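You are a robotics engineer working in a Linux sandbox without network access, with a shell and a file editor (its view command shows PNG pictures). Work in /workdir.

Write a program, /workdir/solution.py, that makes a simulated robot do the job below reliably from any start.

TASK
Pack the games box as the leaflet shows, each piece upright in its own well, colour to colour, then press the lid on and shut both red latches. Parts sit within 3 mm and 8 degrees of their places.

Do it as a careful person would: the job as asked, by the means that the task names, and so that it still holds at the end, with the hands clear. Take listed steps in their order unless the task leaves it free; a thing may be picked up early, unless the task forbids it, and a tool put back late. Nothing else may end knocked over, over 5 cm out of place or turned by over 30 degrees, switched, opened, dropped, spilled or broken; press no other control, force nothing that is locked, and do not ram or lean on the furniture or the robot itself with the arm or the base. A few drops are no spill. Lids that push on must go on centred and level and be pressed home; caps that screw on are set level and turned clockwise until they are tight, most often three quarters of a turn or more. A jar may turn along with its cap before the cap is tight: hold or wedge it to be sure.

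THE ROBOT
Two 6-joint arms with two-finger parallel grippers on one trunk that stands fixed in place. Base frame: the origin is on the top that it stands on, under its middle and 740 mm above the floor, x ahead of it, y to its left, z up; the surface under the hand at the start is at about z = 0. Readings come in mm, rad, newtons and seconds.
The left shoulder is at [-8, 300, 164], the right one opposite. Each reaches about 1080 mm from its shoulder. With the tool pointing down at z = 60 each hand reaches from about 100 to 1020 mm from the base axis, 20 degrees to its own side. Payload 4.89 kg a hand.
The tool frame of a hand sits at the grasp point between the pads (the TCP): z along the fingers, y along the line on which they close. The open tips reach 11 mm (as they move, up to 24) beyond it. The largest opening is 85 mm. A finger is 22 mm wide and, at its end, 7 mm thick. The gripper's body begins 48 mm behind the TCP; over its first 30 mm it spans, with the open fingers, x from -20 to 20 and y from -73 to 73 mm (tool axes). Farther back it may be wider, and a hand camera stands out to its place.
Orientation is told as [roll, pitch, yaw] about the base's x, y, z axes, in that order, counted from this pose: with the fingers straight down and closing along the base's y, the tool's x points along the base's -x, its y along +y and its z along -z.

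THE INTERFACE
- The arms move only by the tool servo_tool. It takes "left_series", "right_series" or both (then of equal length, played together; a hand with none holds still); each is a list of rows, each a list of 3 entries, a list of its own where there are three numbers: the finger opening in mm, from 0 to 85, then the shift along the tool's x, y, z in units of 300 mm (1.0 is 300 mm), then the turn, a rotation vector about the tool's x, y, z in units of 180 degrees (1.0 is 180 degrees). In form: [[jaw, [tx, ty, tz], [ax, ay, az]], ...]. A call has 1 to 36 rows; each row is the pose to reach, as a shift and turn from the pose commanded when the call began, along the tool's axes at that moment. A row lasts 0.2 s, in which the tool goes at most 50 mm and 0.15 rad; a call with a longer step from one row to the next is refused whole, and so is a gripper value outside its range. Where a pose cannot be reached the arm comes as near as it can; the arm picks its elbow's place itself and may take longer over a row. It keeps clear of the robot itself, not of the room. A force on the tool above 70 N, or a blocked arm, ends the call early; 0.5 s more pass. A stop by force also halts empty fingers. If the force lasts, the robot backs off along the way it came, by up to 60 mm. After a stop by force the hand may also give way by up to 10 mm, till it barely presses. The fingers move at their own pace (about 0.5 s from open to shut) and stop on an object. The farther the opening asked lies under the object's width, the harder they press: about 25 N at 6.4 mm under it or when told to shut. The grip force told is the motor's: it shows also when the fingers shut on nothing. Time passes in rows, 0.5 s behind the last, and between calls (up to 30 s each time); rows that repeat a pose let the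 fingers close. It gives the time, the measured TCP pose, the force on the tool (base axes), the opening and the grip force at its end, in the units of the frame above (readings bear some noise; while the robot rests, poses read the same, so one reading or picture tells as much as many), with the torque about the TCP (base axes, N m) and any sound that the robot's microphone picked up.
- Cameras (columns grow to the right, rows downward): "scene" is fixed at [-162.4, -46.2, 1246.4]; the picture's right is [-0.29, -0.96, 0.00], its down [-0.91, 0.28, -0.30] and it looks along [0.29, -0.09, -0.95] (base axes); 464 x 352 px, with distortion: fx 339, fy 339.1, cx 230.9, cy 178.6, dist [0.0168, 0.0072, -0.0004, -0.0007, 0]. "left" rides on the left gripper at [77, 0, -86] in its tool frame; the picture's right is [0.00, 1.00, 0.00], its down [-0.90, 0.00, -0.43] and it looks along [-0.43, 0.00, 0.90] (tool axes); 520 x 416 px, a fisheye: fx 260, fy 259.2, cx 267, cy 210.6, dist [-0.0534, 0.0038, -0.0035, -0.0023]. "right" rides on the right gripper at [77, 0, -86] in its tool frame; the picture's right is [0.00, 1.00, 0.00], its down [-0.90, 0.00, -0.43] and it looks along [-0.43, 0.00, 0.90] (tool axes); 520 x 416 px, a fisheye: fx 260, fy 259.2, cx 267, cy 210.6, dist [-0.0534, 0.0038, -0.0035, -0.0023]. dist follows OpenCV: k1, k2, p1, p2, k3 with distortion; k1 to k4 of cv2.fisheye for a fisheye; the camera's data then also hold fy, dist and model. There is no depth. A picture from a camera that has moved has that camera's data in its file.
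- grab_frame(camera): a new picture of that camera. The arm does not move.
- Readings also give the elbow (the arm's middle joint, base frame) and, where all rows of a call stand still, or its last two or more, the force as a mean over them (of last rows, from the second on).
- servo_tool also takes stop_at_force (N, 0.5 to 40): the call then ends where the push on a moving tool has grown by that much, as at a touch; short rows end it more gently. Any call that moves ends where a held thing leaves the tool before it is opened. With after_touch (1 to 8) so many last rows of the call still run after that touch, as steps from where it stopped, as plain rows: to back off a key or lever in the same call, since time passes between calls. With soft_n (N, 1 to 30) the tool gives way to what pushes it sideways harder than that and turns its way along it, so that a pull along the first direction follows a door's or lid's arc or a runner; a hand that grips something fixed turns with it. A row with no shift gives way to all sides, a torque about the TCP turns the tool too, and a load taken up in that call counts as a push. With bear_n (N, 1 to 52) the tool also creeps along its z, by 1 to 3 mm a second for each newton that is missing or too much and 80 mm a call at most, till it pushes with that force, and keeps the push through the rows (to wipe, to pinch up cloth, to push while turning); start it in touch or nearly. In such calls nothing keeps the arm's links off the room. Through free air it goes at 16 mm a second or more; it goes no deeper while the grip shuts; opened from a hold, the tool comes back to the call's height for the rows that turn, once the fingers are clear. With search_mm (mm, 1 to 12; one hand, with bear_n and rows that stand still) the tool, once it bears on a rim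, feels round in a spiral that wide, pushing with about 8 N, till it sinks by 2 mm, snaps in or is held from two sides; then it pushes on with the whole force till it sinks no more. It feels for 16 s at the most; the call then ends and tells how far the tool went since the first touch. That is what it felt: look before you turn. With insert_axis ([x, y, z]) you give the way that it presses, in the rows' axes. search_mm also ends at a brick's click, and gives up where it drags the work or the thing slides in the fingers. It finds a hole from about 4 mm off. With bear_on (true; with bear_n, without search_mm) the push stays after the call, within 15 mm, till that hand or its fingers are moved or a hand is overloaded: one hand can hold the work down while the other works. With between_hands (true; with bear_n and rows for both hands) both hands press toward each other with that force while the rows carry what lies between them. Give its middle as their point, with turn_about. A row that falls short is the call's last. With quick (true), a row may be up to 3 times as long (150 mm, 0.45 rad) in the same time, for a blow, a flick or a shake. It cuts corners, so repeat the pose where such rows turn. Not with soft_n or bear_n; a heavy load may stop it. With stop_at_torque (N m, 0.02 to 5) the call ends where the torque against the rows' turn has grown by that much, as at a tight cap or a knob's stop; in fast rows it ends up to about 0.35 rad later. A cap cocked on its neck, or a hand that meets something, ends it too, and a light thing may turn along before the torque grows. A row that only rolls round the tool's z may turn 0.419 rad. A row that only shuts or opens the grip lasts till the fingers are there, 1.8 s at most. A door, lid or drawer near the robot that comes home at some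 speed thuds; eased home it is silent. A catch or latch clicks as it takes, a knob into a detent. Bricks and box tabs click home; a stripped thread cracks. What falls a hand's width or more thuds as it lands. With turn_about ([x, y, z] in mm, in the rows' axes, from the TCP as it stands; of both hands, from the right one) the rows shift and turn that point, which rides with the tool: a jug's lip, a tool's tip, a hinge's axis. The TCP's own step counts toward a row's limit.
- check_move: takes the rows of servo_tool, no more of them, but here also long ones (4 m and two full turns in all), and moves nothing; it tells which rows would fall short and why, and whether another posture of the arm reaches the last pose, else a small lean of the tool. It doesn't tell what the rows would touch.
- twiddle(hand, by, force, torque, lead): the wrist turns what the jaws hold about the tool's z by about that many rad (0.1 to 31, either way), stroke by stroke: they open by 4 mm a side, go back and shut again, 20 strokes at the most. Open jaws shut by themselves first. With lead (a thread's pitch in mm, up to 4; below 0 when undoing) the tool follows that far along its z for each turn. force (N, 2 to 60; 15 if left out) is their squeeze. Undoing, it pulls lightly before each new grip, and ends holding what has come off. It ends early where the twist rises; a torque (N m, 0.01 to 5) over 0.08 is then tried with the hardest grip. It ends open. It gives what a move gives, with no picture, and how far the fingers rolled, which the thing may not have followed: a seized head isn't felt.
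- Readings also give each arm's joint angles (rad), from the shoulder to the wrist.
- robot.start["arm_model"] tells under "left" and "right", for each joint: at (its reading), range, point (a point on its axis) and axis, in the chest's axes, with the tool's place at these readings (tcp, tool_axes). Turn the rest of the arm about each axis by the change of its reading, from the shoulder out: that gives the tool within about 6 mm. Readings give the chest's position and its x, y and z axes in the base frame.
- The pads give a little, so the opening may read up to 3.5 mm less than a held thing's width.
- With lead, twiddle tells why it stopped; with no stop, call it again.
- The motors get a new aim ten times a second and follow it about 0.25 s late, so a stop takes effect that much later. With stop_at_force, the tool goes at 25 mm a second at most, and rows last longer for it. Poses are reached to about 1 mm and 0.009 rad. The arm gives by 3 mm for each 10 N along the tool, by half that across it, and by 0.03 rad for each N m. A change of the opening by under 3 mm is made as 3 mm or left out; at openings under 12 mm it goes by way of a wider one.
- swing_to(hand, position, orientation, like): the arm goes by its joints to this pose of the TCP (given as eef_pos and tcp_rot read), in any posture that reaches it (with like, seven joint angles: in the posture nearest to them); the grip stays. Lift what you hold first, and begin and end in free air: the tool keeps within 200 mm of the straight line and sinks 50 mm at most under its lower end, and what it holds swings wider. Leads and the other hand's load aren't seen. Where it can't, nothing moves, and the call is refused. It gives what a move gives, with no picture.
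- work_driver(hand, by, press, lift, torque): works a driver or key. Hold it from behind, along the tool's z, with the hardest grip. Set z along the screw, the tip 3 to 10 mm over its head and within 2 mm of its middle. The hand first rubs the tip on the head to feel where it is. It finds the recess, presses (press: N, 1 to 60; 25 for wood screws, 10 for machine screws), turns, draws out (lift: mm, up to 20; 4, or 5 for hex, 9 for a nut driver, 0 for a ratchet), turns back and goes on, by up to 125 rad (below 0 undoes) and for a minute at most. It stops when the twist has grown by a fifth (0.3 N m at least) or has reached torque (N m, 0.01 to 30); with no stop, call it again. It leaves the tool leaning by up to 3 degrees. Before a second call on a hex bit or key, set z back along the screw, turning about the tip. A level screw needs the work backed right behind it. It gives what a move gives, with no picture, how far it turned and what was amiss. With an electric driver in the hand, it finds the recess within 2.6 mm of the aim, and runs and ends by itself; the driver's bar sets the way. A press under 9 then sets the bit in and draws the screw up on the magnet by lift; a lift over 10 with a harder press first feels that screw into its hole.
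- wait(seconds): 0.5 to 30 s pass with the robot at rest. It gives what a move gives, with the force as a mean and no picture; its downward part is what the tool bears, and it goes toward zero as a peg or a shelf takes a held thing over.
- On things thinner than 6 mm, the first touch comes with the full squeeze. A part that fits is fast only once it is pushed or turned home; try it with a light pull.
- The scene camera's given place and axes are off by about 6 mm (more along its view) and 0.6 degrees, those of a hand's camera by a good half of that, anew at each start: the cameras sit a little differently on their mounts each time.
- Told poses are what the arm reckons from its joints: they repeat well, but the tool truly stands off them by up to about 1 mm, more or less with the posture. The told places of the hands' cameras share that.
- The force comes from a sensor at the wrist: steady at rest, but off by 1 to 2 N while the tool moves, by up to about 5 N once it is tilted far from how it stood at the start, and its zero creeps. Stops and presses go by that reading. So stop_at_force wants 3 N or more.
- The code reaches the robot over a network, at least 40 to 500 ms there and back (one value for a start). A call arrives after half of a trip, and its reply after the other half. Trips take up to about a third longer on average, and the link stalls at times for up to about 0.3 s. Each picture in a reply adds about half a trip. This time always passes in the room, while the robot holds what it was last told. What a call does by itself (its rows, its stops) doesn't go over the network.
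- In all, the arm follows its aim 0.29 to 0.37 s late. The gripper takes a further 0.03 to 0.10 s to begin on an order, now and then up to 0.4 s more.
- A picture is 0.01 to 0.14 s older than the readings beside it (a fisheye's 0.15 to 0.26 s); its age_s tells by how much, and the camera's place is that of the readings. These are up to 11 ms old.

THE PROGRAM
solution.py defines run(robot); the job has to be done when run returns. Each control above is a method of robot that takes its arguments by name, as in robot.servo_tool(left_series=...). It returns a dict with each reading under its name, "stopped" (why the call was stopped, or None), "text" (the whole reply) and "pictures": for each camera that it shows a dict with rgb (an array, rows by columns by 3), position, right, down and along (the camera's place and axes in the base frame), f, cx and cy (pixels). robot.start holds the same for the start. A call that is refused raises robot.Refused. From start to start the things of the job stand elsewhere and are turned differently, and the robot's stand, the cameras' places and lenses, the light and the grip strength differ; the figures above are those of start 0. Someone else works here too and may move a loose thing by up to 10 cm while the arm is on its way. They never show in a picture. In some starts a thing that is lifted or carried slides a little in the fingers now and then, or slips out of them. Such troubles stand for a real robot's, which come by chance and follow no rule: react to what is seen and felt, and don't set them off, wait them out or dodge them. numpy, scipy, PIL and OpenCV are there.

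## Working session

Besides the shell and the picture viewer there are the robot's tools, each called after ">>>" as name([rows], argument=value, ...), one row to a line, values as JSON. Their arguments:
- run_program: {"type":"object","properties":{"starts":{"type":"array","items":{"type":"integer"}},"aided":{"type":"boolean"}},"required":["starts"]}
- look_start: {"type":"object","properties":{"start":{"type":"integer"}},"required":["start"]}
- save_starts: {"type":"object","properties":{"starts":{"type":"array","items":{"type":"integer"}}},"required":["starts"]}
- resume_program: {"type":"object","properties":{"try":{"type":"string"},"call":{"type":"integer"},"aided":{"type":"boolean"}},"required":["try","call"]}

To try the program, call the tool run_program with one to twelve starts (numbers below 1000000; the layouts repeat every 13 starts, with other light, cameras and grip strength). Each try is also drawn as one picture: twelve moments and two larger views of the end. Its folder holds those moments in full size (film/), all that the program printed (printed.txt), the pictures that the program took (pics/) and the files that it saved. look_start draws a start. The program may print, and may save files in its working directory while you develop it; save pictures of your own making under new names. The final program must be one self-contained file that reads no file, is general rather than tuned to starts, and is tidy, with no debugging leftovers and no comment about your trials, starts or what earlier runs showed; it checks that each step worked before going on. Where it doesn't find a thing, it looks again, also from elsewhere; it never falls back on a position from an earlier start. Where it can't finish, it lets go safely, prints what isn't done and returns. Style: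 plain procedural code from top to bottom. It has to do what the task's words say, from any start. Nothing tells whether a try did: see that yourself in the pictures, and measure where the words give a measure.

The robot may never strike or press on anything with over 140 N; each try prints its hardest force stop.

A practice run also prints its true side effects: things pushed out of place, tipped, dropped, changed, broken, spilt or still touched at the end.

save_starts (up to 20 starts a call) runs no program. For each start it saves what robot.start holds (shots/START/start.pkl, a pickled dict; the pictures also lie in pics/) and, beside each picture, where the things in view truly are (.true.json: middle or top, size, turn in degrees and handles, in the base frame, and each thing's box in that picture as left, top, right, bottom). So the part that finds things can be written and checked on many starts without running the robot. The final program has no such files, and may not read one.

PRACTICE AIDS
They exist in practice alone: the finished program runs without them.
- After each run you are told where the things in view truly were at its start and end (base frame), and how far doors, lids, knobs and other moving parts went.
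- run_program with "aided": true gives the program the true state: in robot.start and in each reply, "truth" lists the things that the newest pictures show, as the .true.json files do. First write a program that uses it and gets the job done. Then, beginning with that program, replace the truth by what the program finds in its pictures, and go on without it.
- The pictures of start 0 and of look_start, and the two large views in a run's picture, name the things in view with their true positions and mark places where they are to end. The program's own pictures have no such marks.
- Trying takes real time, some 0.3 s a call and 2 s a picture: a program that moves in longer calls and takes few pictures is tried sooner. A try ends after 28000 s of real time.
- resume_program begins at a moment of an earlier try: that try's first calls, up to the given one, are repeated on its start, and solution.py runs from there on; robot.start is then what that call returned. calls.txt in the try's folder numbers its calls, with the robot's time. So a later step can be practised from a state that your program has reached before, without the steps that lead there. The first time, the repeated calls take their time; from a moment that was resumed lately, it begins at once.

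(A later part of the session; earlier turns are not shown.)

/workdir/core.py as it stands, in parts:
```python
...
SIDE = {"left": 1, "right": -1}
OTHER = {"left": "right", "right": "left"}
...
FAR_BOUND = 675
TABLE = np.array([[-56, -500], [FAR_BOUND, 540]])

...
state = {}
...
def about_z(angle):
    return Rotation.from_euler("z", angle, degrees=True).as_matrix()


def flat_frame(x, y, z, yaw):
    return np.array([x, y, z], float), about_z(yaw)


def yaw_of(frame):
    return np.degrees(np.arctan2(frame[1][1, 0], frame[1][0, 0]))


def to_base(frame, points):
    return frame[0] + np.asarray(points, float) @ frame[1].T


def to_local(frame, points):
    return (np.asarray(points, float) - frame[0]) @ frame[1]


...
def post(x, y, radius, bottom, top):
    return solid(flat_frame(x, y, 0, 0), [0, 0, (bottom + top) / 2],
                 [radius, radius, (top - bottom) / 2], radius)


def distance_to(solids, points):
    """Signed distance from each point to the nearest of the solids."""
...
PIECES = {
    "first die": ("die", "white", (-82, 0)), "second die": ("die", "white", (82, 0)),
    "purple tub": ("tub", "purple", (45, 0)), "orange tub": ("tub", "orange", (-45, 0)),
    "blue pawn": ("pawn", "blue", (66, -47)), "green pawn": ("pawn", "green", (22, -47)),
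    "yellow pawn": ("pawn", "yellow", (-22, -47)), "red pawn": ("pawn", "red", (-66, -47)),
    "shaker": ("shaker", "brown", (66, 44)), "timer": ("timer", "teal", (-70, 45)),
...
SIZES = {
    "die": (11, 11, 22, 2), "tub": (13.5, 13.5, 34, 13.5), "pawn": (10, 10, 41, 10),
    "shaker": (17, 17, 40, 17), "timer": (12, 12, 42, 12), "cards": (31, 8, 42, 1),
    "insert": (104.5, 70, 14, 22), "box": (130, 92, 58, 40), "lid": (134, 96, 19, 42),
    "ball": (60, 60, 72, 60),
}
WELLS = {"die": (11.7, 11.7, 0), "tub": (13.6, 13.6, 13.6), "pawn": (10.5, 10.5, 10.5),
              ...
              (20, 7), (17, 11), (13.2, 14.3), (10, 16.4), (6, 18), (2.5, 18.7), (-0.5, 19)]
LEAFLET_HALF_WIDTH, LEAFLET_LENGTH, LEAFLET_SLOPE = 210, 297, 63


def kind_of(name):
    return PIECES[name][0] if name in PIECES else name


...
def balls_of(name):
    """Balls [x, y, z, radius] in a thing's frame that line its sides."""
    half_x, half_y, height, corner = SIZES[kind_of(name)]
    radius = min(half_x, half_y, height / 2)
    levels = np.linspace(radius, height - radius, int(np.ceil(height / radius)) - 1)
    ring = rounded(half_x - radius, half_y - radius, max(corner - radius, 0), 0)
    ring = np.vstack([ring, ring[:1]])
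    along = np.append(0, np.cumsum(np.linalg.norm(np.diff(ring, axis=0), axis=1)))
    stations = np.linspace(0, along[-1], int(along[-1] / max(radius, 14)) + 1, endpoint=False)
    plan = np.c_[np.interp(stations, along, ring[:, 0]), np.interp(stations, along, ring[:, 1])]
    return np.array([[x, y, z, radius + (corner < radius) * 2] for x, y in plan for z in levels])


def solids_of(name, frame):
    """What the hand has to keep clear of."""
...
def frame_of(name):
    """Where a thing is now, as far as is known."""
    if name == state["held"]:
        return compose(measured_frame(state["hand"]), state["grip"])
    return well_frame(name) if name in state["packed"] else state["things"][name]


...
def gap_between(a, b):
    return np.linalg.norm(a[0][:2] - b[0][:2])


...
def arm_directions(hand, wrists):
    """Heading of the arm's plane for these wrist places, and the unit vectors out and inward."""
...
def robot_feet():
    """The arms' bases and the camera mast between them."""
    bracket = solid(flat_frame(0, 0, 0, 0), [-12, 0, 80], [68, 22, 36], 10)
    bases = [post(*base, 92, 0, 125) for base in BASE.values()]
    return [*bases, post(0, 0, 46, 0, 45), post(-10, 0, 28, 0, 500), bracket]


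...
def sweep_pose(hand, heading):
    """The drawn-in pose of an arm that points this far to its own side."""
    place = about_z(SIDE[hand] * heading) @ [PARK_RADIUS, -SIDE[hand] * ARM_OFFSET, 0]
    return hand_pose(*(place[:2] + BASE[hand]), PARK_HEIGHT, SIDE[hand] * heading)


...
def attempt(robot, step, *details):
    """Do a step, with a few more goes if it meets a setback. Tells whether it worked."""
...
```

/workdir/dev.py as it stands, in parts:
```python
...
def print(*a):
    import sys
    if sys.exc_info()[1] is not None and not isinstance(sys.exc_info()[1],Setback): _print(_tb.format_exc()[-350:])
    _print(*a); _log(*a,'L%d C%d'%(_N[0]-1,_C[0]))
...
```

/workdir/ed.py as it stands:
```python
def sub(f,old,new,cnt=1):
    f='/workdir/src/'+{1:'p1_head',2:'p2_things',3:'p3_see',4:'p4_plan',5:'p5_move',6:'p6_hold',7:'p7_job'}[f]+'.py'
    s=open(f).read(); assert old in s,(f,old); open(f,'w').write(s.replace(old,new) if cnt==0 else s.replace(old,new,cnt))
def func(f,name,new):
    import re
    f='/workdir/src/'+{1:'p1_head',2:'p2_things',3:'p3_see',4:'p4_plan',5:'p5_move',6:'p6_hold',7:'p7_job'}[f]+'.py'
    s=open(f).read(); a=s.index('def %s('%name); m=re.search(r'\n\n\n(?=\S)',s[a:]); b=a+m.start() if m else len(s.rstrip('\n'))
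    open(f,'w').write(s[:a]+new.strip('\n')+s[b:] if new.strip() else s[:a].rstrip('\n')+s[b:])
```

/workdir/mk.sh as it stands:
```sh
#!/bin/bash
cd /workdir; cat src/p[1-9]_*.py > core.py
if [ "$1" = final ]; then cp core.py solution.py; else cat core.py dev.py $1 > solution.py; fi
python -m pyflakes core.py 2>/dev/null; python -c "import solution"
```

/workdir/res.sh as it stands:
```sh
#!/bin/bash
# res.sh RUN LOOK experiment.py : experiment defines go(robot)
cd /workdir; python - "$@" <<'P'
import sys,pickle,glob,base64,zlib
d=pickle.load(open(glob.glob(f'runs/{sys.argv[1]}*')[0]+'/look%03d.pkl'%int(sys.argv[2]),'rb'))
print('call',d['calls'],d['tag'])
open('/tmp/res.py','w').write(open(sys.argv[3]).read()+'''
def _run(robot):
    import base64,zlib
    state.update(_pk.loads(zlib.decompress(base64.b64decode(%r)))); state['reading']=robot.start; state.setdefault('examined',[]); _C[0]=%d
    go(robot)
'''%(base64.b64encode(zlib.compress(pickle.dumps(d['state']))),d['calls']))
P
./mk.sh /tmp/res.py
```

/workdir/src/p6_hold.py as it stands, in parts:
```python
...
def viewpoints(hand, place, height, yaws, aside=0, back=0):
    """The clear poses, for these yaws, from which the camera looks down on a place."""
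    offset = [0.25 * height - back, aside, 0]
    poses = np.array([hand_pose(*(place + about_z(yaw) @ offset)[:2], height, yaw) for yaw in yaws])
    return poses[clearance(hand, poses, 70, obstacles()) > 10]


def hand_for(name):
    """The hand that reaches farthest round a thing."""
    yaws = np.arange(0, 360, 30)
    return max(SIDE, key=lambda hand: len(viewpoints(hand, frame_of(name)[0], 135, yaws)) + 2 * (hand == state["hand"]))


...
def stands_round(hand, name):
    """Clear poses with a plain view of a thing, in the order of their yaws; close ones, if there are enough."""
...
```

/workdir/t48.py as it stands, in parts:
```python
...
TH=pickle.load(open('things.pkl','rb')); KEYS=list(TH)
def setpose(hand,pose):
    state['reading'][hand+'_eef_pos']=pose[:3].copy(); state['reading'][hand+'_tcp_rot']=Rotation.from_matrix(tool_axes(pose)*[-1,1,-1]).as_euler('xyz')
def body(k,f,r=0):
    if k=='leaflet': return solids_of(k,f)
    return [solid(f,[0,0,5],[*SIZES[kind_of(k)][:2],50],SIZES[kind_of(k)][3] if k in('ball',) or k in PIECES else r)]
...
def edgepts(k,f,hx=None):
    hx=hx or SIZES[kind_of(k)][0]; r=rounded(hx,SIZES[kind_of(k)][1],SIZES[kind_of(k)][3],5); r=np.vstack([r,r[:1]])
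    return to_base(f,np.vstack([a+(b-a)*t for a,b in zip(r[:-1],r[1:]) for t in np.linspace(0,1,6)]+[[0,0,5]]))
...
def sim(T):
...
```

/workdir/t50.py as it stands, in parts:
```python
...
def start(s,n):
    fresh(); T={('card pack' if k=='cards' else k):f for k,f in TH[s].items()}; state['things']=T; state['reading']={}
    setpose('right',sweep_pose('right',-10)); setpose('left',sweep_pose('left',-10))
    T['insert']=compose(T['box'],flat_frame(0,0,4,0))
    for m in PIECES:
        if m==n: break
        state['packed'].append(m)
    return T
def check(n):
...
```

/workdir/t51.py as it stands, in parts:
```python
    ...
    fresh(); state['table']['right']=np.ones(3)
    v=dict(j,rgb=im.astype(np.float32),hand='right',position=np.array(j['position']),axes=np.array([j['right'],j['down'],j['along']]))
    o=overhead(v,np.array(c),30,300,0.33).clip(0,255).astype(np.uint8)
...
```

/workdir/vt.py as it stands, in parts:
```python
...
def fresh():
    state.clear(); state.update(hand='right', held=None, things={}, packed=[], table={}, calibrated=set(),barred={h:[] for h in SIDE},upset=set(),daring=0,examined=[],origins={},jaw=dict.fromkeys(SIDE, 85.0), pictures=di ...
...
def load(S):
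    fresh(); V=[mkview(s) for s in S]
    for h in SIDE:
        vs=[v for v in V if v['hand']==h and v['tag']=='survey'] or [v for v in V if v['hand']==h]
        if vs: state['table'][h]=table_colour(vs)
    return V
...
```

View /workdir/v/a.png

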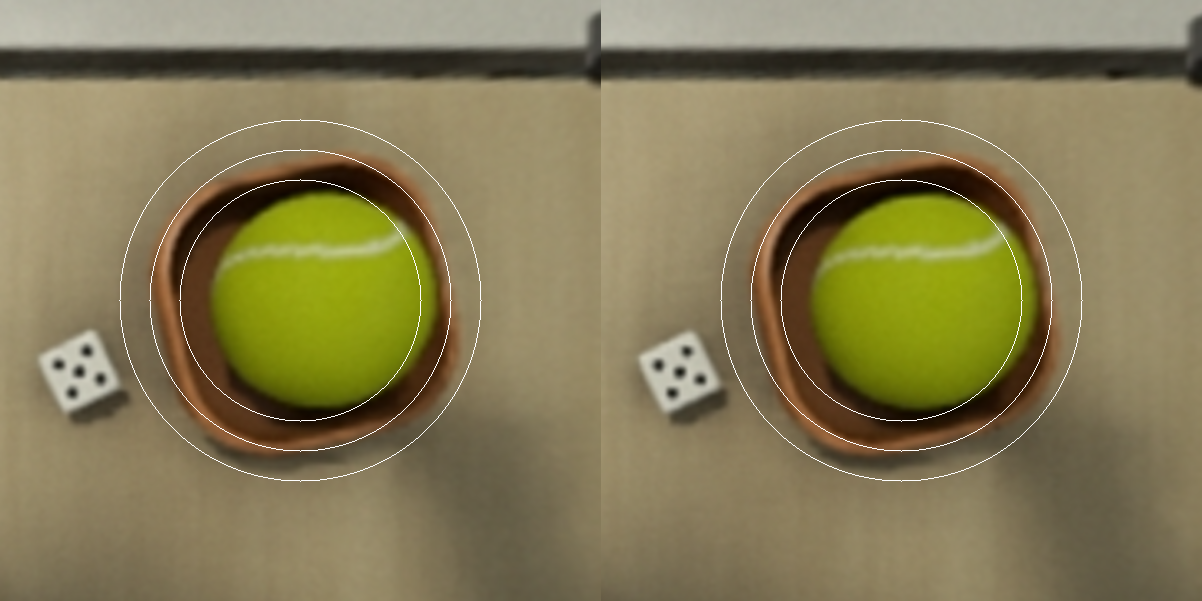

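```bash
cd /workdir && python - <<'E'
from ed import *
sub(1,'[[-56, -500], [FAR_BOUND, 540]]','[[-56, -540], [FAR_BOUND, 540]]')
sub(2,'''    half_x, half_y, height, corner = SIZES[kind_of(name)]
    if name == "box":''','''    if name == "ball":
        return [post(*frame[0][:2], DISH_RADIUS, 0, DISH_HEIGHT), post(*frame[0][:2], 42, 0, 73)]
    half_x, half_y, height, corner = SIZES[kind_of(name)]
    if name == "box":''')
sub(2,'''    "ball": (60, 60, 72, 60),
''','')
sub(2,'''LEAFLET_SLOPE = 210, 297, 63
''','''LEAFLET_SLOPE = 210, 297, 63
DISH_RADIUS, DISH_HEIGHT = 59, 32
''')
E
./mk.sh; sed -i "s/    if k=='leaflet': return solids_of(k,f)/    if k in('leaflet','ball'): return solids_of(k,f)/" t48.py; python - <<'E'
from t50 import *
T=start(KEYS[0],'second die'); T['second die']=flat_frame(239,-444,0,-116); T['ball']=flat_frame(313,-466,0,0); print(check('second die'))
T=start([k for k in KEYS if k%13==9][0],'first die'); T['first die']=flat_frame(338,0,0,yaw_of(T['first die'])); print(T['box'][0],to_local(T['box'],T['first die'][0]),[(n,gap_between(T[n],T['first die']).round()) for n in PIECES if n in T and gap_between(T[n],T['first die'])<70],check('first die'))
E
```

```text
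(6, 'ok')
[276.72 144.53   0.  ] [-145.65  -58.55    0.  ] [('first die', np.float64(0.0)), ('blue pawn', np.float64(41.0))] (20, 'NONE')
```

>>> run_program(starts=[104])

```text
start 104: the program ran to its end; ended at 915 s after 534 calls; force stops 0; side effects: none; picture: runs/052_start104/film.png
truly, at the start (base frame, mm): games box middle [200.0, 97.0, 29.0], turned 108.0 degrees; wooden insert middle [491.0, -269.0, 19.0], turned -37.0 degrees; pawn middle [209.0, -344.0, 20.0], turned -93.0 degrees; pawn middle [236.0, -115.0, 20.0], turned -90.0 degrees; pawn middle [246.0, -205.0, 20.0], turned 142.0 degrees; pawn middle [411.0, 100.0, 20.0], turned -169.0 degrees; die middle [40.0, -155.0, 11.0], turned 27.0 degrees; counter tub middle [179.0, -178.0, 17.0], turned -19.0 degrees; die middle [225.0, -390.0, 11.0], turned -116.0 degrees; counter tub middle [164.0, -329.0, 17.0], turned -20.0 degrees; sand timer middle [363.0, -37.0, 21.0], turned 81.0 degrees; card pack middle [427.0, -19.0, 21.0], turned 151.0 degrees; dice shaker middle [225.0, -286.0, 20.0], turned -5.0 degrees; games box lid middle [313.0, 409.0, 10.0], turned -172.0 degrees; cedar block middle [385.0, -770.0, 9.0], turned 98.0 degrees; linen box lid middle [190.0, -712.0, 10.0], turned -180.0 degrees
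truly, at the end (base frame, mm): games box lid middle [203.0, 95.0, 55.0], turned 108.0 degrees; games box left latch middle [244.0, -33.0, 54.0], turned to -0.0 degrees (shut 0.0, open 120.0); games box right latch middle [162.0, 223.0, 54.0], turned to -0.0 degrees (shut 0.0, open 120.0); games box leaflet middle [582.0, 119.0, 133.0], turned -90.0 degrees
truly, parts that move: games box left latch turns from 0 (shut) to 120 (open) degrees: 118.1 at the start, -0 to 119.8 on the way, -0 at the end; games box right latch turns from 0 (shut) to 120 (open) degrees: 118.1 at the start, -0 to 119.7 on the way, -0 at the end
The box is packed, its lid is on and both latches are shut.
cpu 119 looks 61 calls 534
```

```bash
cd /workdir && grep "die" runs/052_start104/log.txt | cut -c1-150 | tail -3; cat > e32.py <<'E'
def go(robot):
    state['daring']=0; state['upset'].add('second die'); state['jaw']['right']=70.0
    print(state['packed'],state['hand'],frame_of('second die')[0])
    print(attempt(robot,pack_piece,'second die'))
E
./res.sh 052_start104 17 e32.py; sed -n '158,185p' runs/051_start104/calls.txt | tr '\n' ';'
```

```text
   54 find_everything leaflet(486,123) ball(314,-468) lid(310,411) box(199,99) insert(495,-267) card pack(431,-18) first die(42,-156) second die(224,-
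  185 take first die right [  40.2 -153.9   37.    25.7   -0.1    0. ] w22.1 dx-0.1 L14 C96
  225 take second die right [ 237.4 -395.1   39.7  -26.6   30.2    0.5] w22.1 dx-8.8 L17 C124
call 115 take<g
158 276.8 s grab_frame;159 278.9 s check_move;160 279.9 s servo_tool;161 280.2 s check_move;162 282.9 s servo_tool;163 284.0 s servo_tool;164 285.1 s servo_tool;165 286.2 s servo_tool;166 287.7 s servo_tool;167 289.1 s servo_tool;168 289.4 s check_move;169 294.4 s servo_tool;170 295.6 s wait;171 295.9 s grab_frame;172 296.4 s check_move;173 297.4 s servo_tool;174 297.7 s check_move;175 300.0 s servo_tool;176 301.1 s servo_tool;177 302.2 s servo_tool;178 302.5 s check_move;179 305.9 s servo_tool;180 307.4 s servo_tool;181 309.1 s servo_tool;182 310.3 s wait;183 310.6 s grab_frame;184 312.3 s check_move;185 315.8 s servo_tool;
```

```bash
cd /workdir && grep grab_frame runs/051_start104/calls.txt | sed -n '19,27p' | tr '\n' ';'; ls runs/051_start104/pics | grep png | head -5; python - <<'E'
import glob
print(len(glob.glob('/workdir/runs/051_start104/pics/*.png')), open('/workdir/runs/051_start104/calls.txt').read().count('grab_frame'))
E
```

```text
117 213.3 s grab_frame;130 233.2 s grab_frame;136 244.0 s grab_frame;142 252.1 s grab_frame;148 260.1 s grab_frame;154 268.2 s grab_frame;158 276.8 s grab_frame;171 295.9 s grab_frame;183 310.6 s grab_frame;000_left.png
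000_right.png
000_scene.png
009_left.png
014_left.png
76 73
```

>>> resume_program(try="051_start104", call=130)

```text
start 104: the program ran to its end; ended at 307 s after 44 calls; force stops 0; side effects: none; picture: runs/053_start104/film.png
truly, at the start (base frame, mm): games box middle [200.0, 97.0, 29.0], turned 108.0 degrees; wooden insert middle [491.0, -269.0, 19.0], turned -37.0 degrees; pawn middle [209.0, -344.0, 20.0], turned -93.0 degrees; pawn middle [236.0, -115.0, 20.0], turned -90.0 degrees; pawn middle [246.0, -205.0, 20.0], turned 142.0 degrees; pawn middle [411.0, 100.0, 20.0], turned -169.0 degrees; die middle [40.0, -155.0, 11.0], turned 27.0 degrees; counter tub middle [179.0, -178.0, 17.0], turned -19.0 degrees; die middle [225.0, -390.0, 11.0], turned -116.0 degrees; counter tub middle [164.0, -329.0, 17.0], turned -20.0 degrees; sand timer middle [363.0, -37.0, 21.0], turned 81.0 degrees; card pack middle [427.0, -19.0, 21.0], turned 151.0 degrees; dice shaker middle [225.0, -286.0, 20.0], turned -5.0 degrees; games box lid middle [313.0, 409.0, 10.0], turned -172.0 degrees; cedar block middle [385.0, -770.0, 9.0], turned 98.0 degrees; linen box lid middle [190.0, -712.0, 10.0], turned -180.0 degrees
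truly, at the end (base frame, mm): games box middle [200.0, 97.0, 29.0], turned 108.0 degrees; wooden insert middle [200.0, 97.0, 23.0], turned 108.0 degrees; pawn middle [209.0, -344.0, 20.0], turned -93.0 degrees; pawn middle [236.0, -115.0, 20.0], turned -90.0 degrees; pawn middle [246.0, -205.0, 20.0], turned 142.0 degrees; pawn middle [411.0, 100.0, 20.0], turned -169.0 degrees; die middle [226.0, 19.0, 19.0], turned -72.0 degrees; counter tub middle [179.0, -178.0, 17.0], turned -19.0 degrees; die middle [175.0, 175.0, 19.0], turned 18.0 degrees; counter tub middle [164.0, -329.0, 17.0], turned -20.0 degrees; sand timer middle [363.0, -37.0, 21.0], turned 81.0 degrees; card pack middle [427.0, -19.0, 21.0], turned 151.0 degrees; dice shaker middle [225.0, -286.0, 20.0], turned -5.0 degrees; games box lid middle [313.0, 409.0, 10.0], turned -172.0 degrees; games box right latch middle [152.0, 241.0, 32.0], turned to 118.2 degrees (shut 0.0, open 120.0); games box left latch middle [248.0, -48.0, 32.0], turned to 118.2 degrees (shut 0.0, open 120.0)
truly, parts that move: games box left latch turns from 0 (shut) to 120 (open) degrees: 118.1 at the start, 118.1 to 118.2 on the way, 118.2 at the end; games box right latch turns from 0 (shut) to 120 (open) degrees: 118.1 at the start, 118.1 to 118.2 on the way, 118.2 at the end
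['first die'] right [ 224.3 -388.1    0. ]
True
cpu 9 looks 8 calls 159
```

```bash
cd /workdir && cat > t52.py <<'E'
from t48 import *
g=np.random.default_rng(int(sys.argv[1])); t0=time.time(); N=0
import t48
while time.time()-t0<500:
    s=KEYS[g.integers(12)]; n=['lid','insert','box'][g.integers(3)]
    fresh(); T={('card pack' if k=='cards' else k):f for k,f in TH[s].items()}; state['things']=T
    if not all(p in T for p in PIECES): continue
    f=T[n]; f=(f[0]+about_z(g.uniform(0,360))@[g.uniform(40,100),0,0],f[1]); p=edgepts(n,f)
    others=[k for k in T if k!=n and not(n=='lid' and (k in PIECES or k=='insert'))]
    S=[x for k in others for x in body(k,T[k],20)]+robot_feet()+(solids_of('box',T['box']) if n!='box' else [])
    P=np.vstack([p,p+[0,0,12]])
    if n=='box': P=np.vstack([P,*[to_base(f,[[e*168,y,30] for y in(-43,0,43)]) for e in(-1,1)]])
    if distance_to(S,P).min()<3 or P[:,0].min()<-50 or P[:,1].min()<-550 or P[:,1].max()>590 or P[:,0].max()>675: continue
    if n!='lid' and any(distance_to(body(n,f,20),T[k][0][None]+[0,0,5])[0]<0 for k in PIECES): continue
    T[n]=f; N+=1; o=[]
    state['reading']={}; setpose('right',sweep_pose('right',-10)); setpose('left',sweep_pose('left',-10))
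    h=hand_for(n); st=len(stands_round(h,n)) or -len(stands_round(OTHER[h],n))
    if st<4: o.append('stands %d'%st)
    if n=='insert':
        for h in SIDE:
            k=len(viewpoints(h,f[0],135,arm_directions(h,f[0])[0]+np.arange(-120,121,20)))
            if k<4 and h==hand_for(n): o.append('!!calib %s %d'%(h,k))
    if n=='lid': # pieces and insert are in the box by then
        keep=t48.PIECES; 
    o+=[x for x in sim(T) if n=='box' or x.startswith((n,'!!'+n))]
    if o: print(s%13,n,f[0][:2].round(),' | '.join(o),flush=True)
print('N',N)
E
(OMP_NUM_THREADS=1 timeout 570 python t52.py 1 > o1.txt 2>&1 &  OMP_NUM_THREADS=1 timeout 570 python t52.py 2 > o2.txt 2>&1; wait); cat o1.txt o2.txt
```

```text
0 box [208.  45.] !!yellow pawn at [ 233. -110.] way:None
11 box [377. 126.] !!orange tub at [444. -20.] way:None
1 box [234.  11.] latch [-25.  67.] drag [50.  0.]
12 lid [302. 350.] lid@[302. 350.]:l d0 r41/-10
N 21
6 box [250. 201.] lid@[281. 398.]:r d0 r18/-2
1 box [280.  67.] !!orange tub at [433.  21.] way:None
N 21
```

```bash
cd /workdir && ./mk.sh
```

```text
(no output)
```

>>> run_program(starts=[113,114,115,116,117,118,119,120,121,122,123,125])

```text
start 113: the program ran to its end; ended at 869 s after 508 calls; force stops 0; side effects: none; picture: runs/054_start113/film.png
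truly, at the start (base frame, mm): games box middle [275.0, 146.0, 29.0], turned -90.0 degrees; wooden insert middle [505.0, -211.0, 19.0], turned -150.0 degrees; pawn middle [208.0, -212.0, 20.0], turned 16.0 degrees; pawn middle [173.0, -158.0, 20.0], turned 99.0 degrees; pawn middle [230.0, -299.0, 20.0], turned 124.0 degrees; pawn middle [365.0, -29.0, 20.0], turned -119.0 degrees; die middle [422.0, -16.0, 11.0], turned 65.0 degrees; counter tub middle [142.0, -243.0, 17.0], turned -121.0 degrees; die middle [190.0, -342.0, 11.0], turned 98.0 degrees; counter tub middle [263.0, -129.0, 17.0], turned -154.0 degrees; sand timer middle [422.0, 118.0, 21.0], turned 140.0 degrees; card pack middle [182.0, -97.0, 21.0], turned -139.0 degrees; dice shaker middle [138.0, -9.0, 20.0], turned 167.0 degrees; games box lid middle [309.0, 451.0, 10.0], turned -178.0 degrees; games box leaflet middle [584.0, 170.0, 133.0], turned -90.0 degrees; games box left latch middle [274.0, 299.0, 32.0], turned to 118.0 degrees (shut 0.0, open 120.0)
truly, at the end (base frame, mm): games box lid middle [276.0, 147.0, 55.0], turned -90.0 degrees; games box left latch middle [276.0, 282.0, 54.0], turned to -0.0 degrees (shut 0.0, open 120.0); games box right latch middle [277.0, 13.0, 54.0], turned to -0.0 degrees (shut 0.0, open 120.0); games box leaflet middle [584.0, 170.0, 133.0], turned -90.0 degrees
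truly, parts that move: games box left latch turns from 0 (shut) to 120 (open) degrees: 118 at the start, -0 to 118.8 on the way, -0 at the end; games box right latch turns from 0 (shut) to 120 (open) degrees: 118 at the start, -0 to 118.6 on the way, -0 at the end
The box is packed, its lid is on and both latches are shut.
cpu 111 looks 61 calls 508

start 114: the program ran to its end; ended at 857 s after 558 calls; force stops 0; side effects: none; picture: runs/054_start114/film.png
truly, at the start (base frame, mm): games box middle [286.0, 16.0, 29.0], turned -88.0 degrees; wooden insert middle [461.0, -321.0, 19.0], turned -81.0 degrees; pawn middle [58.0, -69.0, 20.0], turned -123.0 degrees; pawn middle [100.0, -163.0, 20.0], turned -161.0 degrees; pawn middle [263.0, -244.0, 20.0], turned 28.0 degrees; pawn middle [203.0, -372.0, 20.0], turned -153.0 degrees; die middle [155.0, -16.0, 11.0], turned -73.0 degrees; counter tub middle [283.0, -333.0, 17.0], turned 100.0 degrees; die middle [432.0, -90.0, 11.0], turned -160.0 degrees; counter tub middle [426.0, -22.0, 17.0], turned -64.0 degrees; sand timer middle [14.0, -233.0, 21.0], turned 80.0 degrees; card pack middle [232.0, -175.0, 21.0], turned 84.0 degrees; dice shaker middle [312.0, -207.0, 20.0], turned 79.0 degrees; games box lid middle [311.0, 322.0, 10.0], turned -176.0 degrees; games box leaflet middle [585.0, 89.0, 133.0], turned -90.0 degrees; tennis ball middle [324.0, -511.0, 38.0], turned 85.0 degrees
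truly, at the end (base frame, mm): games box lid middle [287.0, 12.0, 55.0], turned -89.0 degrees; games box left latch middle [284.0, 146.0, 54.0], turned to -0.0 degrees (shut 0.0, open 120.0); games box right latch middle [290.0, -123.0, 54.0], turned to -0.0 degrees (shut 0.0, open 120.0); games box leaflet middle [585.0, 89.0, 133.0], turned -90.0 degrees
truly, parts that move: games box right latch turns from 0 (shut) to 120 (open) degrees: 118 at the start, -0 to 118.9 on the way, -0 at the end; games box left latch turns from 0 (shut) to 120 (open) degrees: 118 at the start, -0 to 119.1 on the way, -0 at the end
The box is packed, its lid is on and both latches are shut.
cpu 102 looks 68 calls 558

start 115: the program ran to its end; ended at 818 s after 522 calls; force stops 0; side effects: none; picture: runs/054_start115/film.png
truly, at the start (base frame, mm): games box middle [293.0, 90.0, 29.0], turned -90.0 degrees; wooden insert middle [435.0, -205.0, 19.0], turned -91.0 degrees; pawn middle [109.0, -147.0, 20.0], turned -2.0 degrees; pawn middle [159.0, -62.0, 20.0], turned -95.0 degrees; pawn middle [224.0, -113.0, 20.0], turned 152.0 degrees; pawn middle [23.0, -176.0, 20.0], turned 105.0 degrees; die middle [282.0, -270.0, 11.0], turned 39.0 degrees; counter tub middle [446.0, -15.0, 17.0], turned 52.0 degrees; die middle [269.0, -133.0, 11.0], turned -79.0 degrees; counter tub middle [172.0, -158.0, 17.0], turned -11.0 degrees; sand timer middle [205.0, -301.0, 21.0], turned 117.0 degrees; card pack middle [135.0, 16.0, 21.0], turned 113.0 degrees; dice shaker middle [303.0, -195.0, 20.0], turned -116.0 degrees; games box lid middle [328.0, 395.0, 10.0], turned -178.0 degrees; games box leaflet middle [580.0, 185.0, 133.0], turned -89.0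 degrees; games box right latch middle [294.0, -62.0, 32.0], turned to 118.0 degrees (shut 0.0, open 120.0)
truly, at the end (base frame, mm): wooden insert middle [293.0, 90.0, 23.0], turned -90.0 degrees; games box lid middle [293.0, 88.0, 55.0], turned -90.0 degrees; games box left latch middle [294.0, 222.0, 54.0], turned to -0.0 degrees (shut 0.0, open 120.0); games box right latch middle [293.0, -46.0, 54.0], turned to -0.0 degrees (shut 0.0, open 120.0); games box leaflet middle [580.0, 185.0, 133.0], turned -89.0 degrees
truly, parts that move: games box right latch turns from 0 (shut) to 120 (open) degrees: 118 at the start, -0 to 118.6 on the way, -0 at the end; games box left latch turns from 0 (shut) to 120 (open) degrees: 118 at the start, -0 to 118.7 on the way, -0 at the end
The box is packed, its lid is on and both latches are shut.
cpu 111 looks 62 calls 522

start 116: the program ran to its end; ended at 902 s after 528 calls; force stops 0; side effects: none; picture: runs/054_start116/film.png
truly, at the start (base frame, mm): games box middle [268.0, 121.0, 29.0], turned -89.0 degrees; wooden insert middle [448.0, -201.0, 19.0], turned -89.0 degrees; pawn middle [418.0, 46.0, 20.0], turned 149.0 degrees; pawn middle [114.0, -208.0, 20.0], turned -20.0 degrees; pawn middle [161.0, -368.0, 20.0], turned -101.0 degrees; pawn middle [290.0, -110.0, 20.0], turned 11.0 degrees; die middle [228.0, -264.0, 11.0], turned -1.0 degrees; counter tub middle [341.0, -107.0, 17.0], turned -12.0 degrees; die middle [151.0, -141.0, 11.0], turned -75.0 degrees; counter tub middle [163.0, -193.0, 17.0], turned -8.0 degrees; sand timer middle [88.0, 149.0, 21.0], turned 20.0 degrees; card pack middle [415.0, 117.0, 21.0], turned 168.0 degrees; dice shaker middle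 [221.0, -92.0, 20.0], turned -48.0 degrees; games box lid middle [298.0, 426.0, 10.0], turned -177.0 degrees; games box leaflet middle [586.0, 223.0, 133.0], turned -90.0 degrees; tennis ball middle [310.0, -350.0, 38.0], turned 87.0 degrees
truly, at the end (base frame, mm): games box lid middle [270.0, 122.0, 55.0], turned -88.0 degrees; games box left latch middle [267.0, 257.0, 54.0], turned to -0.0 degrees (shut 0.0, open 120.0); games box right latch middle [273.0, -12.0, 54.0], turned to -0.0 degrees (shut 0.0, open 120.0); games box leaflet middle [586.0, 223.0, 133.0], turned -90.0 degrees
truly, parts that move: games box right latch turns from 0 (shut) to 120 (open) degrees: 118 at the start, -0 to 119.1 on the way, -0 at the end; games box left latch turns from 0 (shut) to 120 (open) degrees: 118 at the start, -0 to 119.2 on the way, -0 at the end
The box is packed, its lid is on and both latches are shut.
cpu 99 looks 61 calls 528

start 117: the program ran to its end; ended at 884 s after 527 calls; force stops 0; side effects: none; picture: runs/054_start117/film.png
truly, at the start (base frame, mm): games box middle [200.0, 97.0, 29.0], turned 108.0 degrees; wooden insert middle [491.0, -269.0, 19.0], turned -37.0 degrees; pawn middle [209.0, -344.0, 20.0], turned -93.0 degrees; pawn middle [236.0, -115.0, 20.0], turned -90.0 degrees; pawn middle [246.0, -205.0, 20.0], turned 142.0 degrees; pawn middle [411.0, 100.0, 20.0], turned -169.0 degrees; die middle [40.0, -155.0, 11.0], turned 27.0 degrees; counter tub middle [179.0, -178.0, 17.0], turned -19.0 degrees; die middle [225.0, -390.0, 11.0], turned -116.0 degrees; counter tub middle [164.0, -329.0, 17.0], turned -20.0 degrees; sand timer middle [363.0, -37.0, 21.0], turned 81.0 degrees; card pack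 middle [427.0, -19.0, 21.0], turned 151.0 degrees; dice shaker middle [225.0, -286.0, 20.0], turned -5.0 degrees; games box lid middle [313.0, 409.0, 10.0], turned -172.0 degrees; cedar block middle [385.0, -770.0, 9.0], turned 98.0 degrees; linen box lid middle [190.0, -712.0, 10.0], turned -180.0 degrees
truly, at the end (base frame, mm): games box lid middle [199.0, 97.0, 55.0], turned 108.0 degrees; games box left latch middle [240.0, -31.0, 54.0], turned to -0.0 degrees (shut 0.0, open 120.0); games box right latch middle [157.0, 225.0, 54.0], turned to -0.0 degrees (shut 0.0, open 120.0); games box leaflet middle [582.0, 119.0, 133.0], turned -90.0 degrees
truly, parts that move: games box left latch turns from 0 (shut) to 120 (open) degrees: 118.1 at the start, -0 to 119.3 on the way, -0 at the end; games box right latch turns from 0 (shut) to 120 (open) degrees: 118.1 at the start, -0 to 119.1 on the way, -0 at the end
The box is packed, its lid is on and both latches are shut.
cpu 107 looks 61 calls 527

start 118: the program ran to its end; ended at 843 s after 565 calls; force stops 0; side effects: none; picture: runs/054_start118/film.png
truly, at the start (base frame, mm): games box middle [225.0, 89.0, 29.0], turned 9.0 degrees; wooden insert middle [533.0, -212.0, 19.0], turned -177.0 degrees; pawn middle [140.0, -202.0, 20.0], turned -179.0 degrees; pawn middle [451.0, -35.0, 20.0], turned 92.0 degrees; pawn middle [72.0, -239.0, 20.0], turned -100.0 degrees; pawn middle [339.0, -105.0, 20.0], turned 18.0 degrees; die middle [89.0, -295.0, 11.0], turned -67.0 degrees; counter tub middle [429.0, 24.0, 17.0], turned -95.0 degrees; die middle [234.0, -136.0, 11.0], turned -82.0 degrees; counter tub middle [159.0, -134.0, 17.0], turned 87.0 degrees; sand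 timer middle [389.0, 279.0, 21.0], turned -170.0 degrees; card pack middle [157.0, -259.0, 21.0], turned -57.0 degrees; dice shaker middle [295.0, -203.0, 20.0], turned 99.0 degrees; games box lid middle [312.0, 436.0, 10.0], turned -177.0 degrees; games box leaflet middle [586.0, 175.0, 133.0], turned -90.0 degrees; tennis ball middle [284.0, -339.0, 38.0], turned 124.0 degrees
truly, at the end (base frame, mm): games box middle [225.0, 105.0, 29.0], turned 9.0 degrees; wooden insert middle [226.0, 106.0, 23.0], turned 9.0 degrees; games box lid middle [225.0, 105.0, 55.0], turned -171.0 degrees; games box right latch middle [358.0, 126.0, 54.0], turned to -0.0 degrees (shut 0.0, open 120.0); games box left latch middle [93.0, 85.0, 54.0], turned to -0.0 degrees (shut 0.0, open 120.0); games box leaflet middle [586.0, 175.0, 133.0], turned -90.0 degrees; tennis ball middle [284.0, -339.0, 38.0], turned 124.0 degrees; ball dish middle [284.0, -339.0, 15.0], turned -56.0 degrees
truly, parts that move: games box right latch turns from 0 (shut) to 120 (open) degrees: 118.1 at the start, -0 to 119.4 on the way, -0 at the end; games box left latch turns from 0 (shut) to 120 (open) degrees: 118.1 at the start, -0 to 119.1 on the way, -0 at the end
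Setback: the lid slipped out of the fingers
The box is packed, its lid is on and both latches are shut.
cpu 128 looks 69 calls 565

start 119: the program ran to its end; ended at 789 s after 533 calls; force stops 0; side effects: none; picture: runs/054_start119/film.png
truly, at the start (base frame, mm): games box middle [255.0, 159.0, 29.0], turned -90.0 degrees; wooden insert middle [559.0, -199.0, 19.0], turned -20.0 degrees; pawn middle [242.0, -110.0, 20.0], turned 28.0 degrees; pawn middle [76.0, -187.0, 20.0], turned 72.0 degrees; pawn middle [235.0, -184.0, 20.0], turned -176.0 degrees; pawn middle [53.0, 63.0, 20.0], turned -41.0 degrees; die middle [392.0, 204.0, 11.0], turned -165.0 degrees; counter tub middle [188.0, -71.0, 17.0], turned 175.0 degrees; counter tub middle [389.0, -19.0, 17.0], turned 164.0 degrees; sand timer middle [176.0, -10.0, 21.0], turned 120.0 degrees; card pack middle [407.0, 96.0, 21.0], turned 16.0 degrees; dice shaker middle [36.0, -81.0, 20.0], turned 31.0 degrees; games box lid middle [292.0, 464.0, 10.0], turned -178.0 degrees; games box leaflet middle [580.0, 139.0, 133.0], turned -88.0 degrees; games box right latch middle [255.0, 7.0, 32.0], turned to 118.0 degrees (shut 0.0, open 120.0)
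truly, at the end (base frame, mm): games box lid middle [255.0, 158.0, 55.0], turned -90.0 degrees; games box left latch middle [256.0, 293.0, 54.0], turned to -0.0 degrees (shut 0.0, open 120.0); games box right latch middle [254.0, 24.0, 54.0], turned to -0.0 degrees (shut 0.0, open 120.0); games box leaflet middle [580.0, 139.0, 133.0], turned -88.0 degrees
truly, parts that move: games box right latch turns from 0 (shut) to 120 (open) degrees: 118 at the start, -0 to 118.5 on the way, -0 at the end; games box left latch turns from 0 (shut) to 120 (open) degrees: 118 at the start, -0 to 118.6 on the way, -0 at the end
The box is packed, its lid is on and both latches are shut.
cpu 122 looks 62 calls 533

start 120: the program ran to its end; ended at 847 s after 545 calls; force stops 0; side effects: none; picture: runs/054_start120/film.png
truly, at the start (base frame, mm): games box middle [251.0, 45.0, 29.0], turned -92.0 degrees; wooden insert middle [517.0, -343.0, 19.0], turned -164.0 degrees; pawn middle [141.0, -142.0, 20.0], turned 140.0 degrees; pawn middle [202.0, -305.0, 20.0], turned 121.0 degrees; pawn middle [397.0, -71.0, 20.0], turned 19.0 degrees; pawn middle [-11.0, -267.0, 20.0], turned -51.0 degrees; die middle [365.0, -145.0, 11.0], turned -154.0 degrees; counter tub middle [28.0, -109.0, 17.0], turned 3.0 degrees; die middle [264.0, -389.0, 11.0], turned 4.0 degrees; counter tub middle [33.0, -182.0, 17.0], turned -155.0 degrees; sand timer middle [242.0, -195.0, 21.0], turned -179.0 degrees; card pack middle [204.0, -400.0, 21.0], turned -84.0 degrees; dice shaker middle [292.0, -209.0, 20.0], turned 100.0 degrees; games box lid middle [298.0, 349.0, 10.0], turned 180.0 degrees; tennis ball middle [304.0, -488.0, 38.0], turned 62.0 degrees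; games box leaflet middle [571.0, 98.0, 133.0], turned -90.0 degrees
truly, at the end (base frame, mm): games box lid middle [252.0, 43.0, 55.0], turned -92.0 degrees; games box left latch middle [258.0, 178.0, 54.0], turned to -0.0 degrees (shut 0.0, open 120.0); games box right latch middle [246.0, -91.0, 54.0], turned to -0.0 degrees (shut 0.0, open 120.0); games box leaflet middle [571.0, 98.0, 133.0], turned -90.0 degrees
truly, parts that move: games box right latch turns from 0 (shut) to 120 (open) degrees: 118 at the start, -0 to 119 on the way, -0 at the end; games box left latch turns from 0 (shut) to 120 (open) degrees: 118 at the start, -0 to 119.2 on the way, -0 at the end
Setback: the insert slipped out of the fingers
The box is packed, its lid is on and both latches are shut.
cpu 110 looks 68 calls 545

start 121: the program ran to its end; ended at 795 s after 519 calls; force stops 0; side effects: none; picture: runs/054_start121/film.png
truly, at the start (base frame, mm): games box middle [276.0, 120.0, 29.0], turned -90.0 degrees; wooden insert middle [530.0, -213.0, 19.0], turned -55.0 degrees; pawn middle [231.0, -183.0, 20.0], turned 109.0 degrees; pawn middle [200.0, -73.0, 20.0], turned -31.0 degrees; pawn middle [144.0, -49.0, 20.0], turned 98.0 degrees; die middle [96.0, 138.0, 11.0], turned -3.0 degrees; counter tub middle [273.0, -268.0, 17.0], turned -15.0 degrees; die middle [29.0, -132.0, 11.0], turned -55.0 degrees; counter tub middle [94.0, 87.0, 17.0], turned -65.0 degrees; sand timer middle [404.0, 145.0, 21.0], turned 77.0 degrees; card pack middle [43.0, -230.0, 21.0], turned -86.0 degrees; dice shaker middle [342.0, -121.0, 20.0], turned -142.0 degrees; games box lid middle [310.0, 425.0, 10.0], turned -178.0 degrees; games box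 leaflet middle [564.0, 172.0, 133.0], turned -90.0 degrees; games box left latch middle [276.0, 272.0, 32.0], turned to 118.0 degrees (shut 0.0, open 120.0); games box right latch middle [276.0, -33.0, 32.0], turned to 118.0 degrees (shut 0.0, open 120.0)
truly, at the end (base frame, mm): games box lid middle [277.0, 120.0, 55.0], turned -89.0 degrees; games box left latch middle [275.0, 254.0, 54.0], turned to -0.0 degrees (shut 0.0, open 120.0); games box right latch middle [278.0, -15.0, 54.0], turned to -0.0 degrees (shut 0.0, open 120.0); games box leaflet middle [564.0, 172.0, 133.0], turned -90.0 degrees
truly, parts that move: games box left latch turns from 0 (shut) to 120 (open) degrees: 118 at the start, -0 to 118.7 on the way, -0 at the end; games box right latch turns from 0 (shut) to 120 (open) degrees: 118 at the start, -0 to 118.6 on the way, -0 at the end
The box is packed, its lid is on and both latches are shut.
cpu 107 looks 62 calls 519

start 122: the program ran to its end; ended at 759 s after 519 calls; force stops 0; side effects: none; picture: runs/054_start122/film.png
truly, at the start (base frame, mm): games box middle [263.0, 160.0, 29.0], turned -92.0 degrees; wooden insert middle [542.0, -217.0, 19.0], turned -99.0 degrees; pawn middle [445.0, 114.0, 20.0], turned 15.0 degrees; die middle [363.0, -180.0, 11.0], turned 128.0 degrees; counter tub middle [393.0, 144.0, 17.0], turned 40.0 degrees; die middle [142.0, -37.0, 11.0], turned -133.0 degrees; counter tub middle [257.0, -183.0, 17.0], turned 174.0 degrees; sand timer middle [-31.0, -221.0, 21.0], turned -63.0 degrees; card pack middle [287.0, -23.0, 21.0], turned 9.0 degrees; dice shaker middle [369.0, -83.0, 20.0], turned -144.0 degrees; games box lid middle [306.0, 464.0, 10.0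], turned -180.0 degrees; games box leaflet middle [581.0, 150.0, 133.0], turned -89.0 degrees; tennis ball middle [343.0, -380.0, 38.0], turned 56.0 degrees; ball dish middle [343.0, -380.0, 15.0], turned -124.0 degrees; games box right latch middle [259.0, 8.0, 32.0], turned to 118.0 degrees (shut 0.0, open 120.0); games box left latch middle [267.0, 313.0, 32.0], turned to 118.0 degrees (shut 0.0, open 120.0)
truly, at the end (base frame, mm): games box lid middle [264.0, 160.0, 55.0], turned -91.0 degrees; games box left latch middle [266.0, 294.0, 54.0], turned to -0.0 degrees (shut 0.0, open 120.0); games box right latch middle [261.0, 26.0, 54.0], turned to -0.0 degrees (shut 0.0, open 120.0); games box leaflet middle [581.0, 150.0, 133.0], turned -89.0 degrees
truly, parts that move: games box right latch turns from 0 (shut) to 120 (open) degrees: 118 at the start, -0 to 118.5 on the way, -0 at the end; games box left latch turns from 0 (shut) to 120 (open) degrees: 118 at the start, -0 to 118.6 on the way, -0 at the end
The box is packed, its lid is on and both latches are shut.
cpu 108 looks 63 calls 519

start 123: the program ran to its end; ended at 781 s after 543 calls; force stops 0; side effects: none; picture: runs/054_start123/film.png
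truly, at the start (base frame, mm): games box middle [303.0, 182.0, 29.0], turned -180.0 degrees; wooden insert middle [535.0, -228.0, 19.0], turned 143.0 degrees; pawn middle [284.0, -120.0, 20.0], turned -81.0 degrees; pawn middle [55.0, -105.0, 20.0], turned 114.0 degrees; pawn middle [141.0, -142.0, 20.0], turned 30.0 degrees; pawn middle [207.0, 3.0, 20.0], turned -179.0 degrees; die middle [365.0, -219.0, 11.0], turned -48.0 degrees; counter tub middle [86.0, 21.0, 17.0], turned 97.0 degrees; die middle [180.0, -253.0, 11.0], turned 141.0 degrees; counter tub middle [66.0, -197.0, 17.0], turned -39.0 degrees; sand timer middle [382.0, 5.0, 21.0], turned 35.0 degrees; card pack middle [208.0, -115.0, 21.0], turned 108.0 degrees; dice shaker middle [292.0, -14.0, 20.0], turned -59.0 degrees; games box lid middle [281.0, 408.0, 10.0], turned -179.0 degrees; games box leaflet middle [549.0, 158.0, 133.0], turned -91.0 degrees; games box left latch middle [456.0, 182.0, 33.0], turned to 117.8 degrees (shut 0.0, open 120.0)
truly, at the end (base frame, mm): games box middle [303.0, 180.0, 29.0], turned -180.0 degrees; wooden insert middle [303.0, 181.0, 23.0], turned -180.0 degrees; pawn middle [369.0, 229.0, 28.0], turned -96.0 degrees; pawn middle [324.0, 228.0, 28.0], turned 69.0 degrees; pawn middle [281.0, 228.0, 28.0], turned 30.0 degrees; pawn middle [236.0, 228.0, 28.0], turned -74.0 degrees; die middle [385.0, 182.0, 19.0], turned -90.0 degrees; counter tub middle [348.0, 182.0, 24.0], turned -53.0 degrees; die middle [221.0, 181.0, 19.0], turned -90.0 degrees; counter tub middle [257.0, 181.0, 24.0], turned -9.0 degrees; sand timer middle [373.0, 137.0, 28.0], turned 95.0 degrees; card pack middle [307.0, 136.0, 29.0], turned -180.0 degrees; dice shaker middle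 [237.0, 137.0, 27.0], turned 136.0 degrees; games box lid middle [303.0, 180.0, 55.0], turned -179.0 degrees; games box left latch middle [437.0, 181.0, 54.0], turned to -0.0 degrees (shut 0.0, open 120.0); games box right latch middle [169.0, 180.0, 54.0], turned to -0.0 degrees (shut 0.0, open 120.0)
truly, parts that move: games box left latch turns from 0 (shut) to 120 (open) degrees: 117.8 at the start, -0 to 118.3 on the way, -0 at the end; games box right latch turns from 0 (shut) to 120 (open) degrees: 118.1 at the start, -0 to 118.6 on the way, -0 at the end
The box is packed, its lid is on and both latches are shut.
cpu 124 looks 65 calls 543

start 125: the program ran to its end; ended at 1037 s after 607 calls; force stops 0; side effects: none; picture: runs/054_start125/film.png
truly, at the start (base frame, mm): games box middle [318.0, -19.0, 29.0], turned 0.0 degrees; wooden insert middle [493.0, -254.0, 19.0], turned 80.0 degrees; pawn middle [197.0, -323.0, 20.0], turned 89.0 degrees; pawn middle [49.0, -235.0, 20.0], turned 158.0 degrees; pawn middle [198.0, -395.0, 20.0], turned -41.0 degrees; pawn middle [94.0, -107.0, 20.0], turned -116.0 degrees; die middle [145.0, -28.0, 11.0], turned 93.0 degrees; counter tub middle [262.0, -248.0, 17.0], turned 163.0 degrees; die middle [198.0, -149.0, 11.0], turned -68.0 degrees; counter tub middle [304.0, -329.0, 17.0], turned -53.0 degrees; sand timer middle [213.0, 109.0, 21.0], turned -3.0 degrees; card pack middle [188.0, -198.0, 21.0], turned -10.0 degrees; dice shaker middle [31.0, -90.0, 20.0], turned 129.0 degrees; games box lid middle [299.0, 368.0, 10.0], turned -174.0 degrees; games box right latch middle [470.0, -19.0, 32.0], turned to 118.1 degrees (shut 0.0, open 120.0); games box leaflet middle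 [569.0, 100.0, 133.0], turned -90.0 degrees
truly, at the end (base frame, mm): games box lid middle [317.0, -19.0, 55.0], turned -180.0 degrees; games box left latch middle [182.0, -19.0, 54.0], turned to -0.0 degrees (shut 0.0, open 120.0); games box right latch middle [451.0, -18.0, 54.0], turned to -0.0 degrees (shut 0.0, open 120.0); games box leaflet middle [569.0, 100.0, 133.0], turned -90.0 degrees; tennis ball middle [307.0, -458.0, 38.0], turned 102.0 degrees; ball dish middle [307.0, -458.0, 15.0], turned -78.0 degrees
truly, parts that move: games box right latch turns from 0 (shut) to 120 (open) degrees: 118.1 at the start, -0 to 119.1 on the way, -0 at the end; games box left latch turns from 0 (shut) to 120 (open) degrees: 118.1 at the start, -0 to 118.7 on the way, -0 at the end
Setback: the second die is not to be seen in its place
The box is packed, its lid is on and both latches are shut.
cpu 125 looks 71 calls 607
```

```bash
cd /workdir; cat > t53.py <<'E'
# sheet of the last open-box overview in each try of a batch (works without the dev tail)
from vt import *
import json,re
tiles=[]
for d in sorted(sum((glob.glob('runs/%s_*'%p) for p in sys.argv[1:]),[])):
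    fs=sorted(glob.glob(d+'/pics/*.json'),key=lambda f:int(f.split('/')[-1].split('_')[0]))
    J=[(f,json.load(open(f))) for f in fs if 'true' not in f and 'scene' not in f and '000_' not in f]
    best=None
    for f,j in J:
        if abs(j['position'][2]-266)>4: continue
        im=cv2.imread(f[:-5]+'.png')[...,::-1].astype(np.float32)
        c=im[60:300,130:400]; t=c/(c.mean(2,keepdims=True)+20)
        purple=((t[...,2]-t[...,1]>0.45)&(t[...,0]-t[...,1]>0.15)).sum(); teal=((t[...,1]-t[...,0]>0.45)&(t[...,2]-t[...,0]>0.45)).sum()
        if purple>150 and teal>60: best=f
    im=cv2.imread(best[:-5]+'.png')[70:290,117:417] if best else np.zeros((220,300,3),np.uint8)
    im=cv2.resize(im,None,fx=1.3,fy=1.3,interpolation=cv2.INTER_CUBIC)
    cv2.putText(im,d[5:]+' '+(best or '/').split('/')[-1][:3],(3,14),0,.5,(0,0,255),2); tiles.append(im)
while len(tiles)%4: tiles.append(tiles[0]*0)
cv2.imwrite('v/a.png',np.vstack([np.hstack(tiles[i:i+4]) for i in range(0,len(tiles),4)]))
E
python t53.py 051 054
```

```text
(no output)
```

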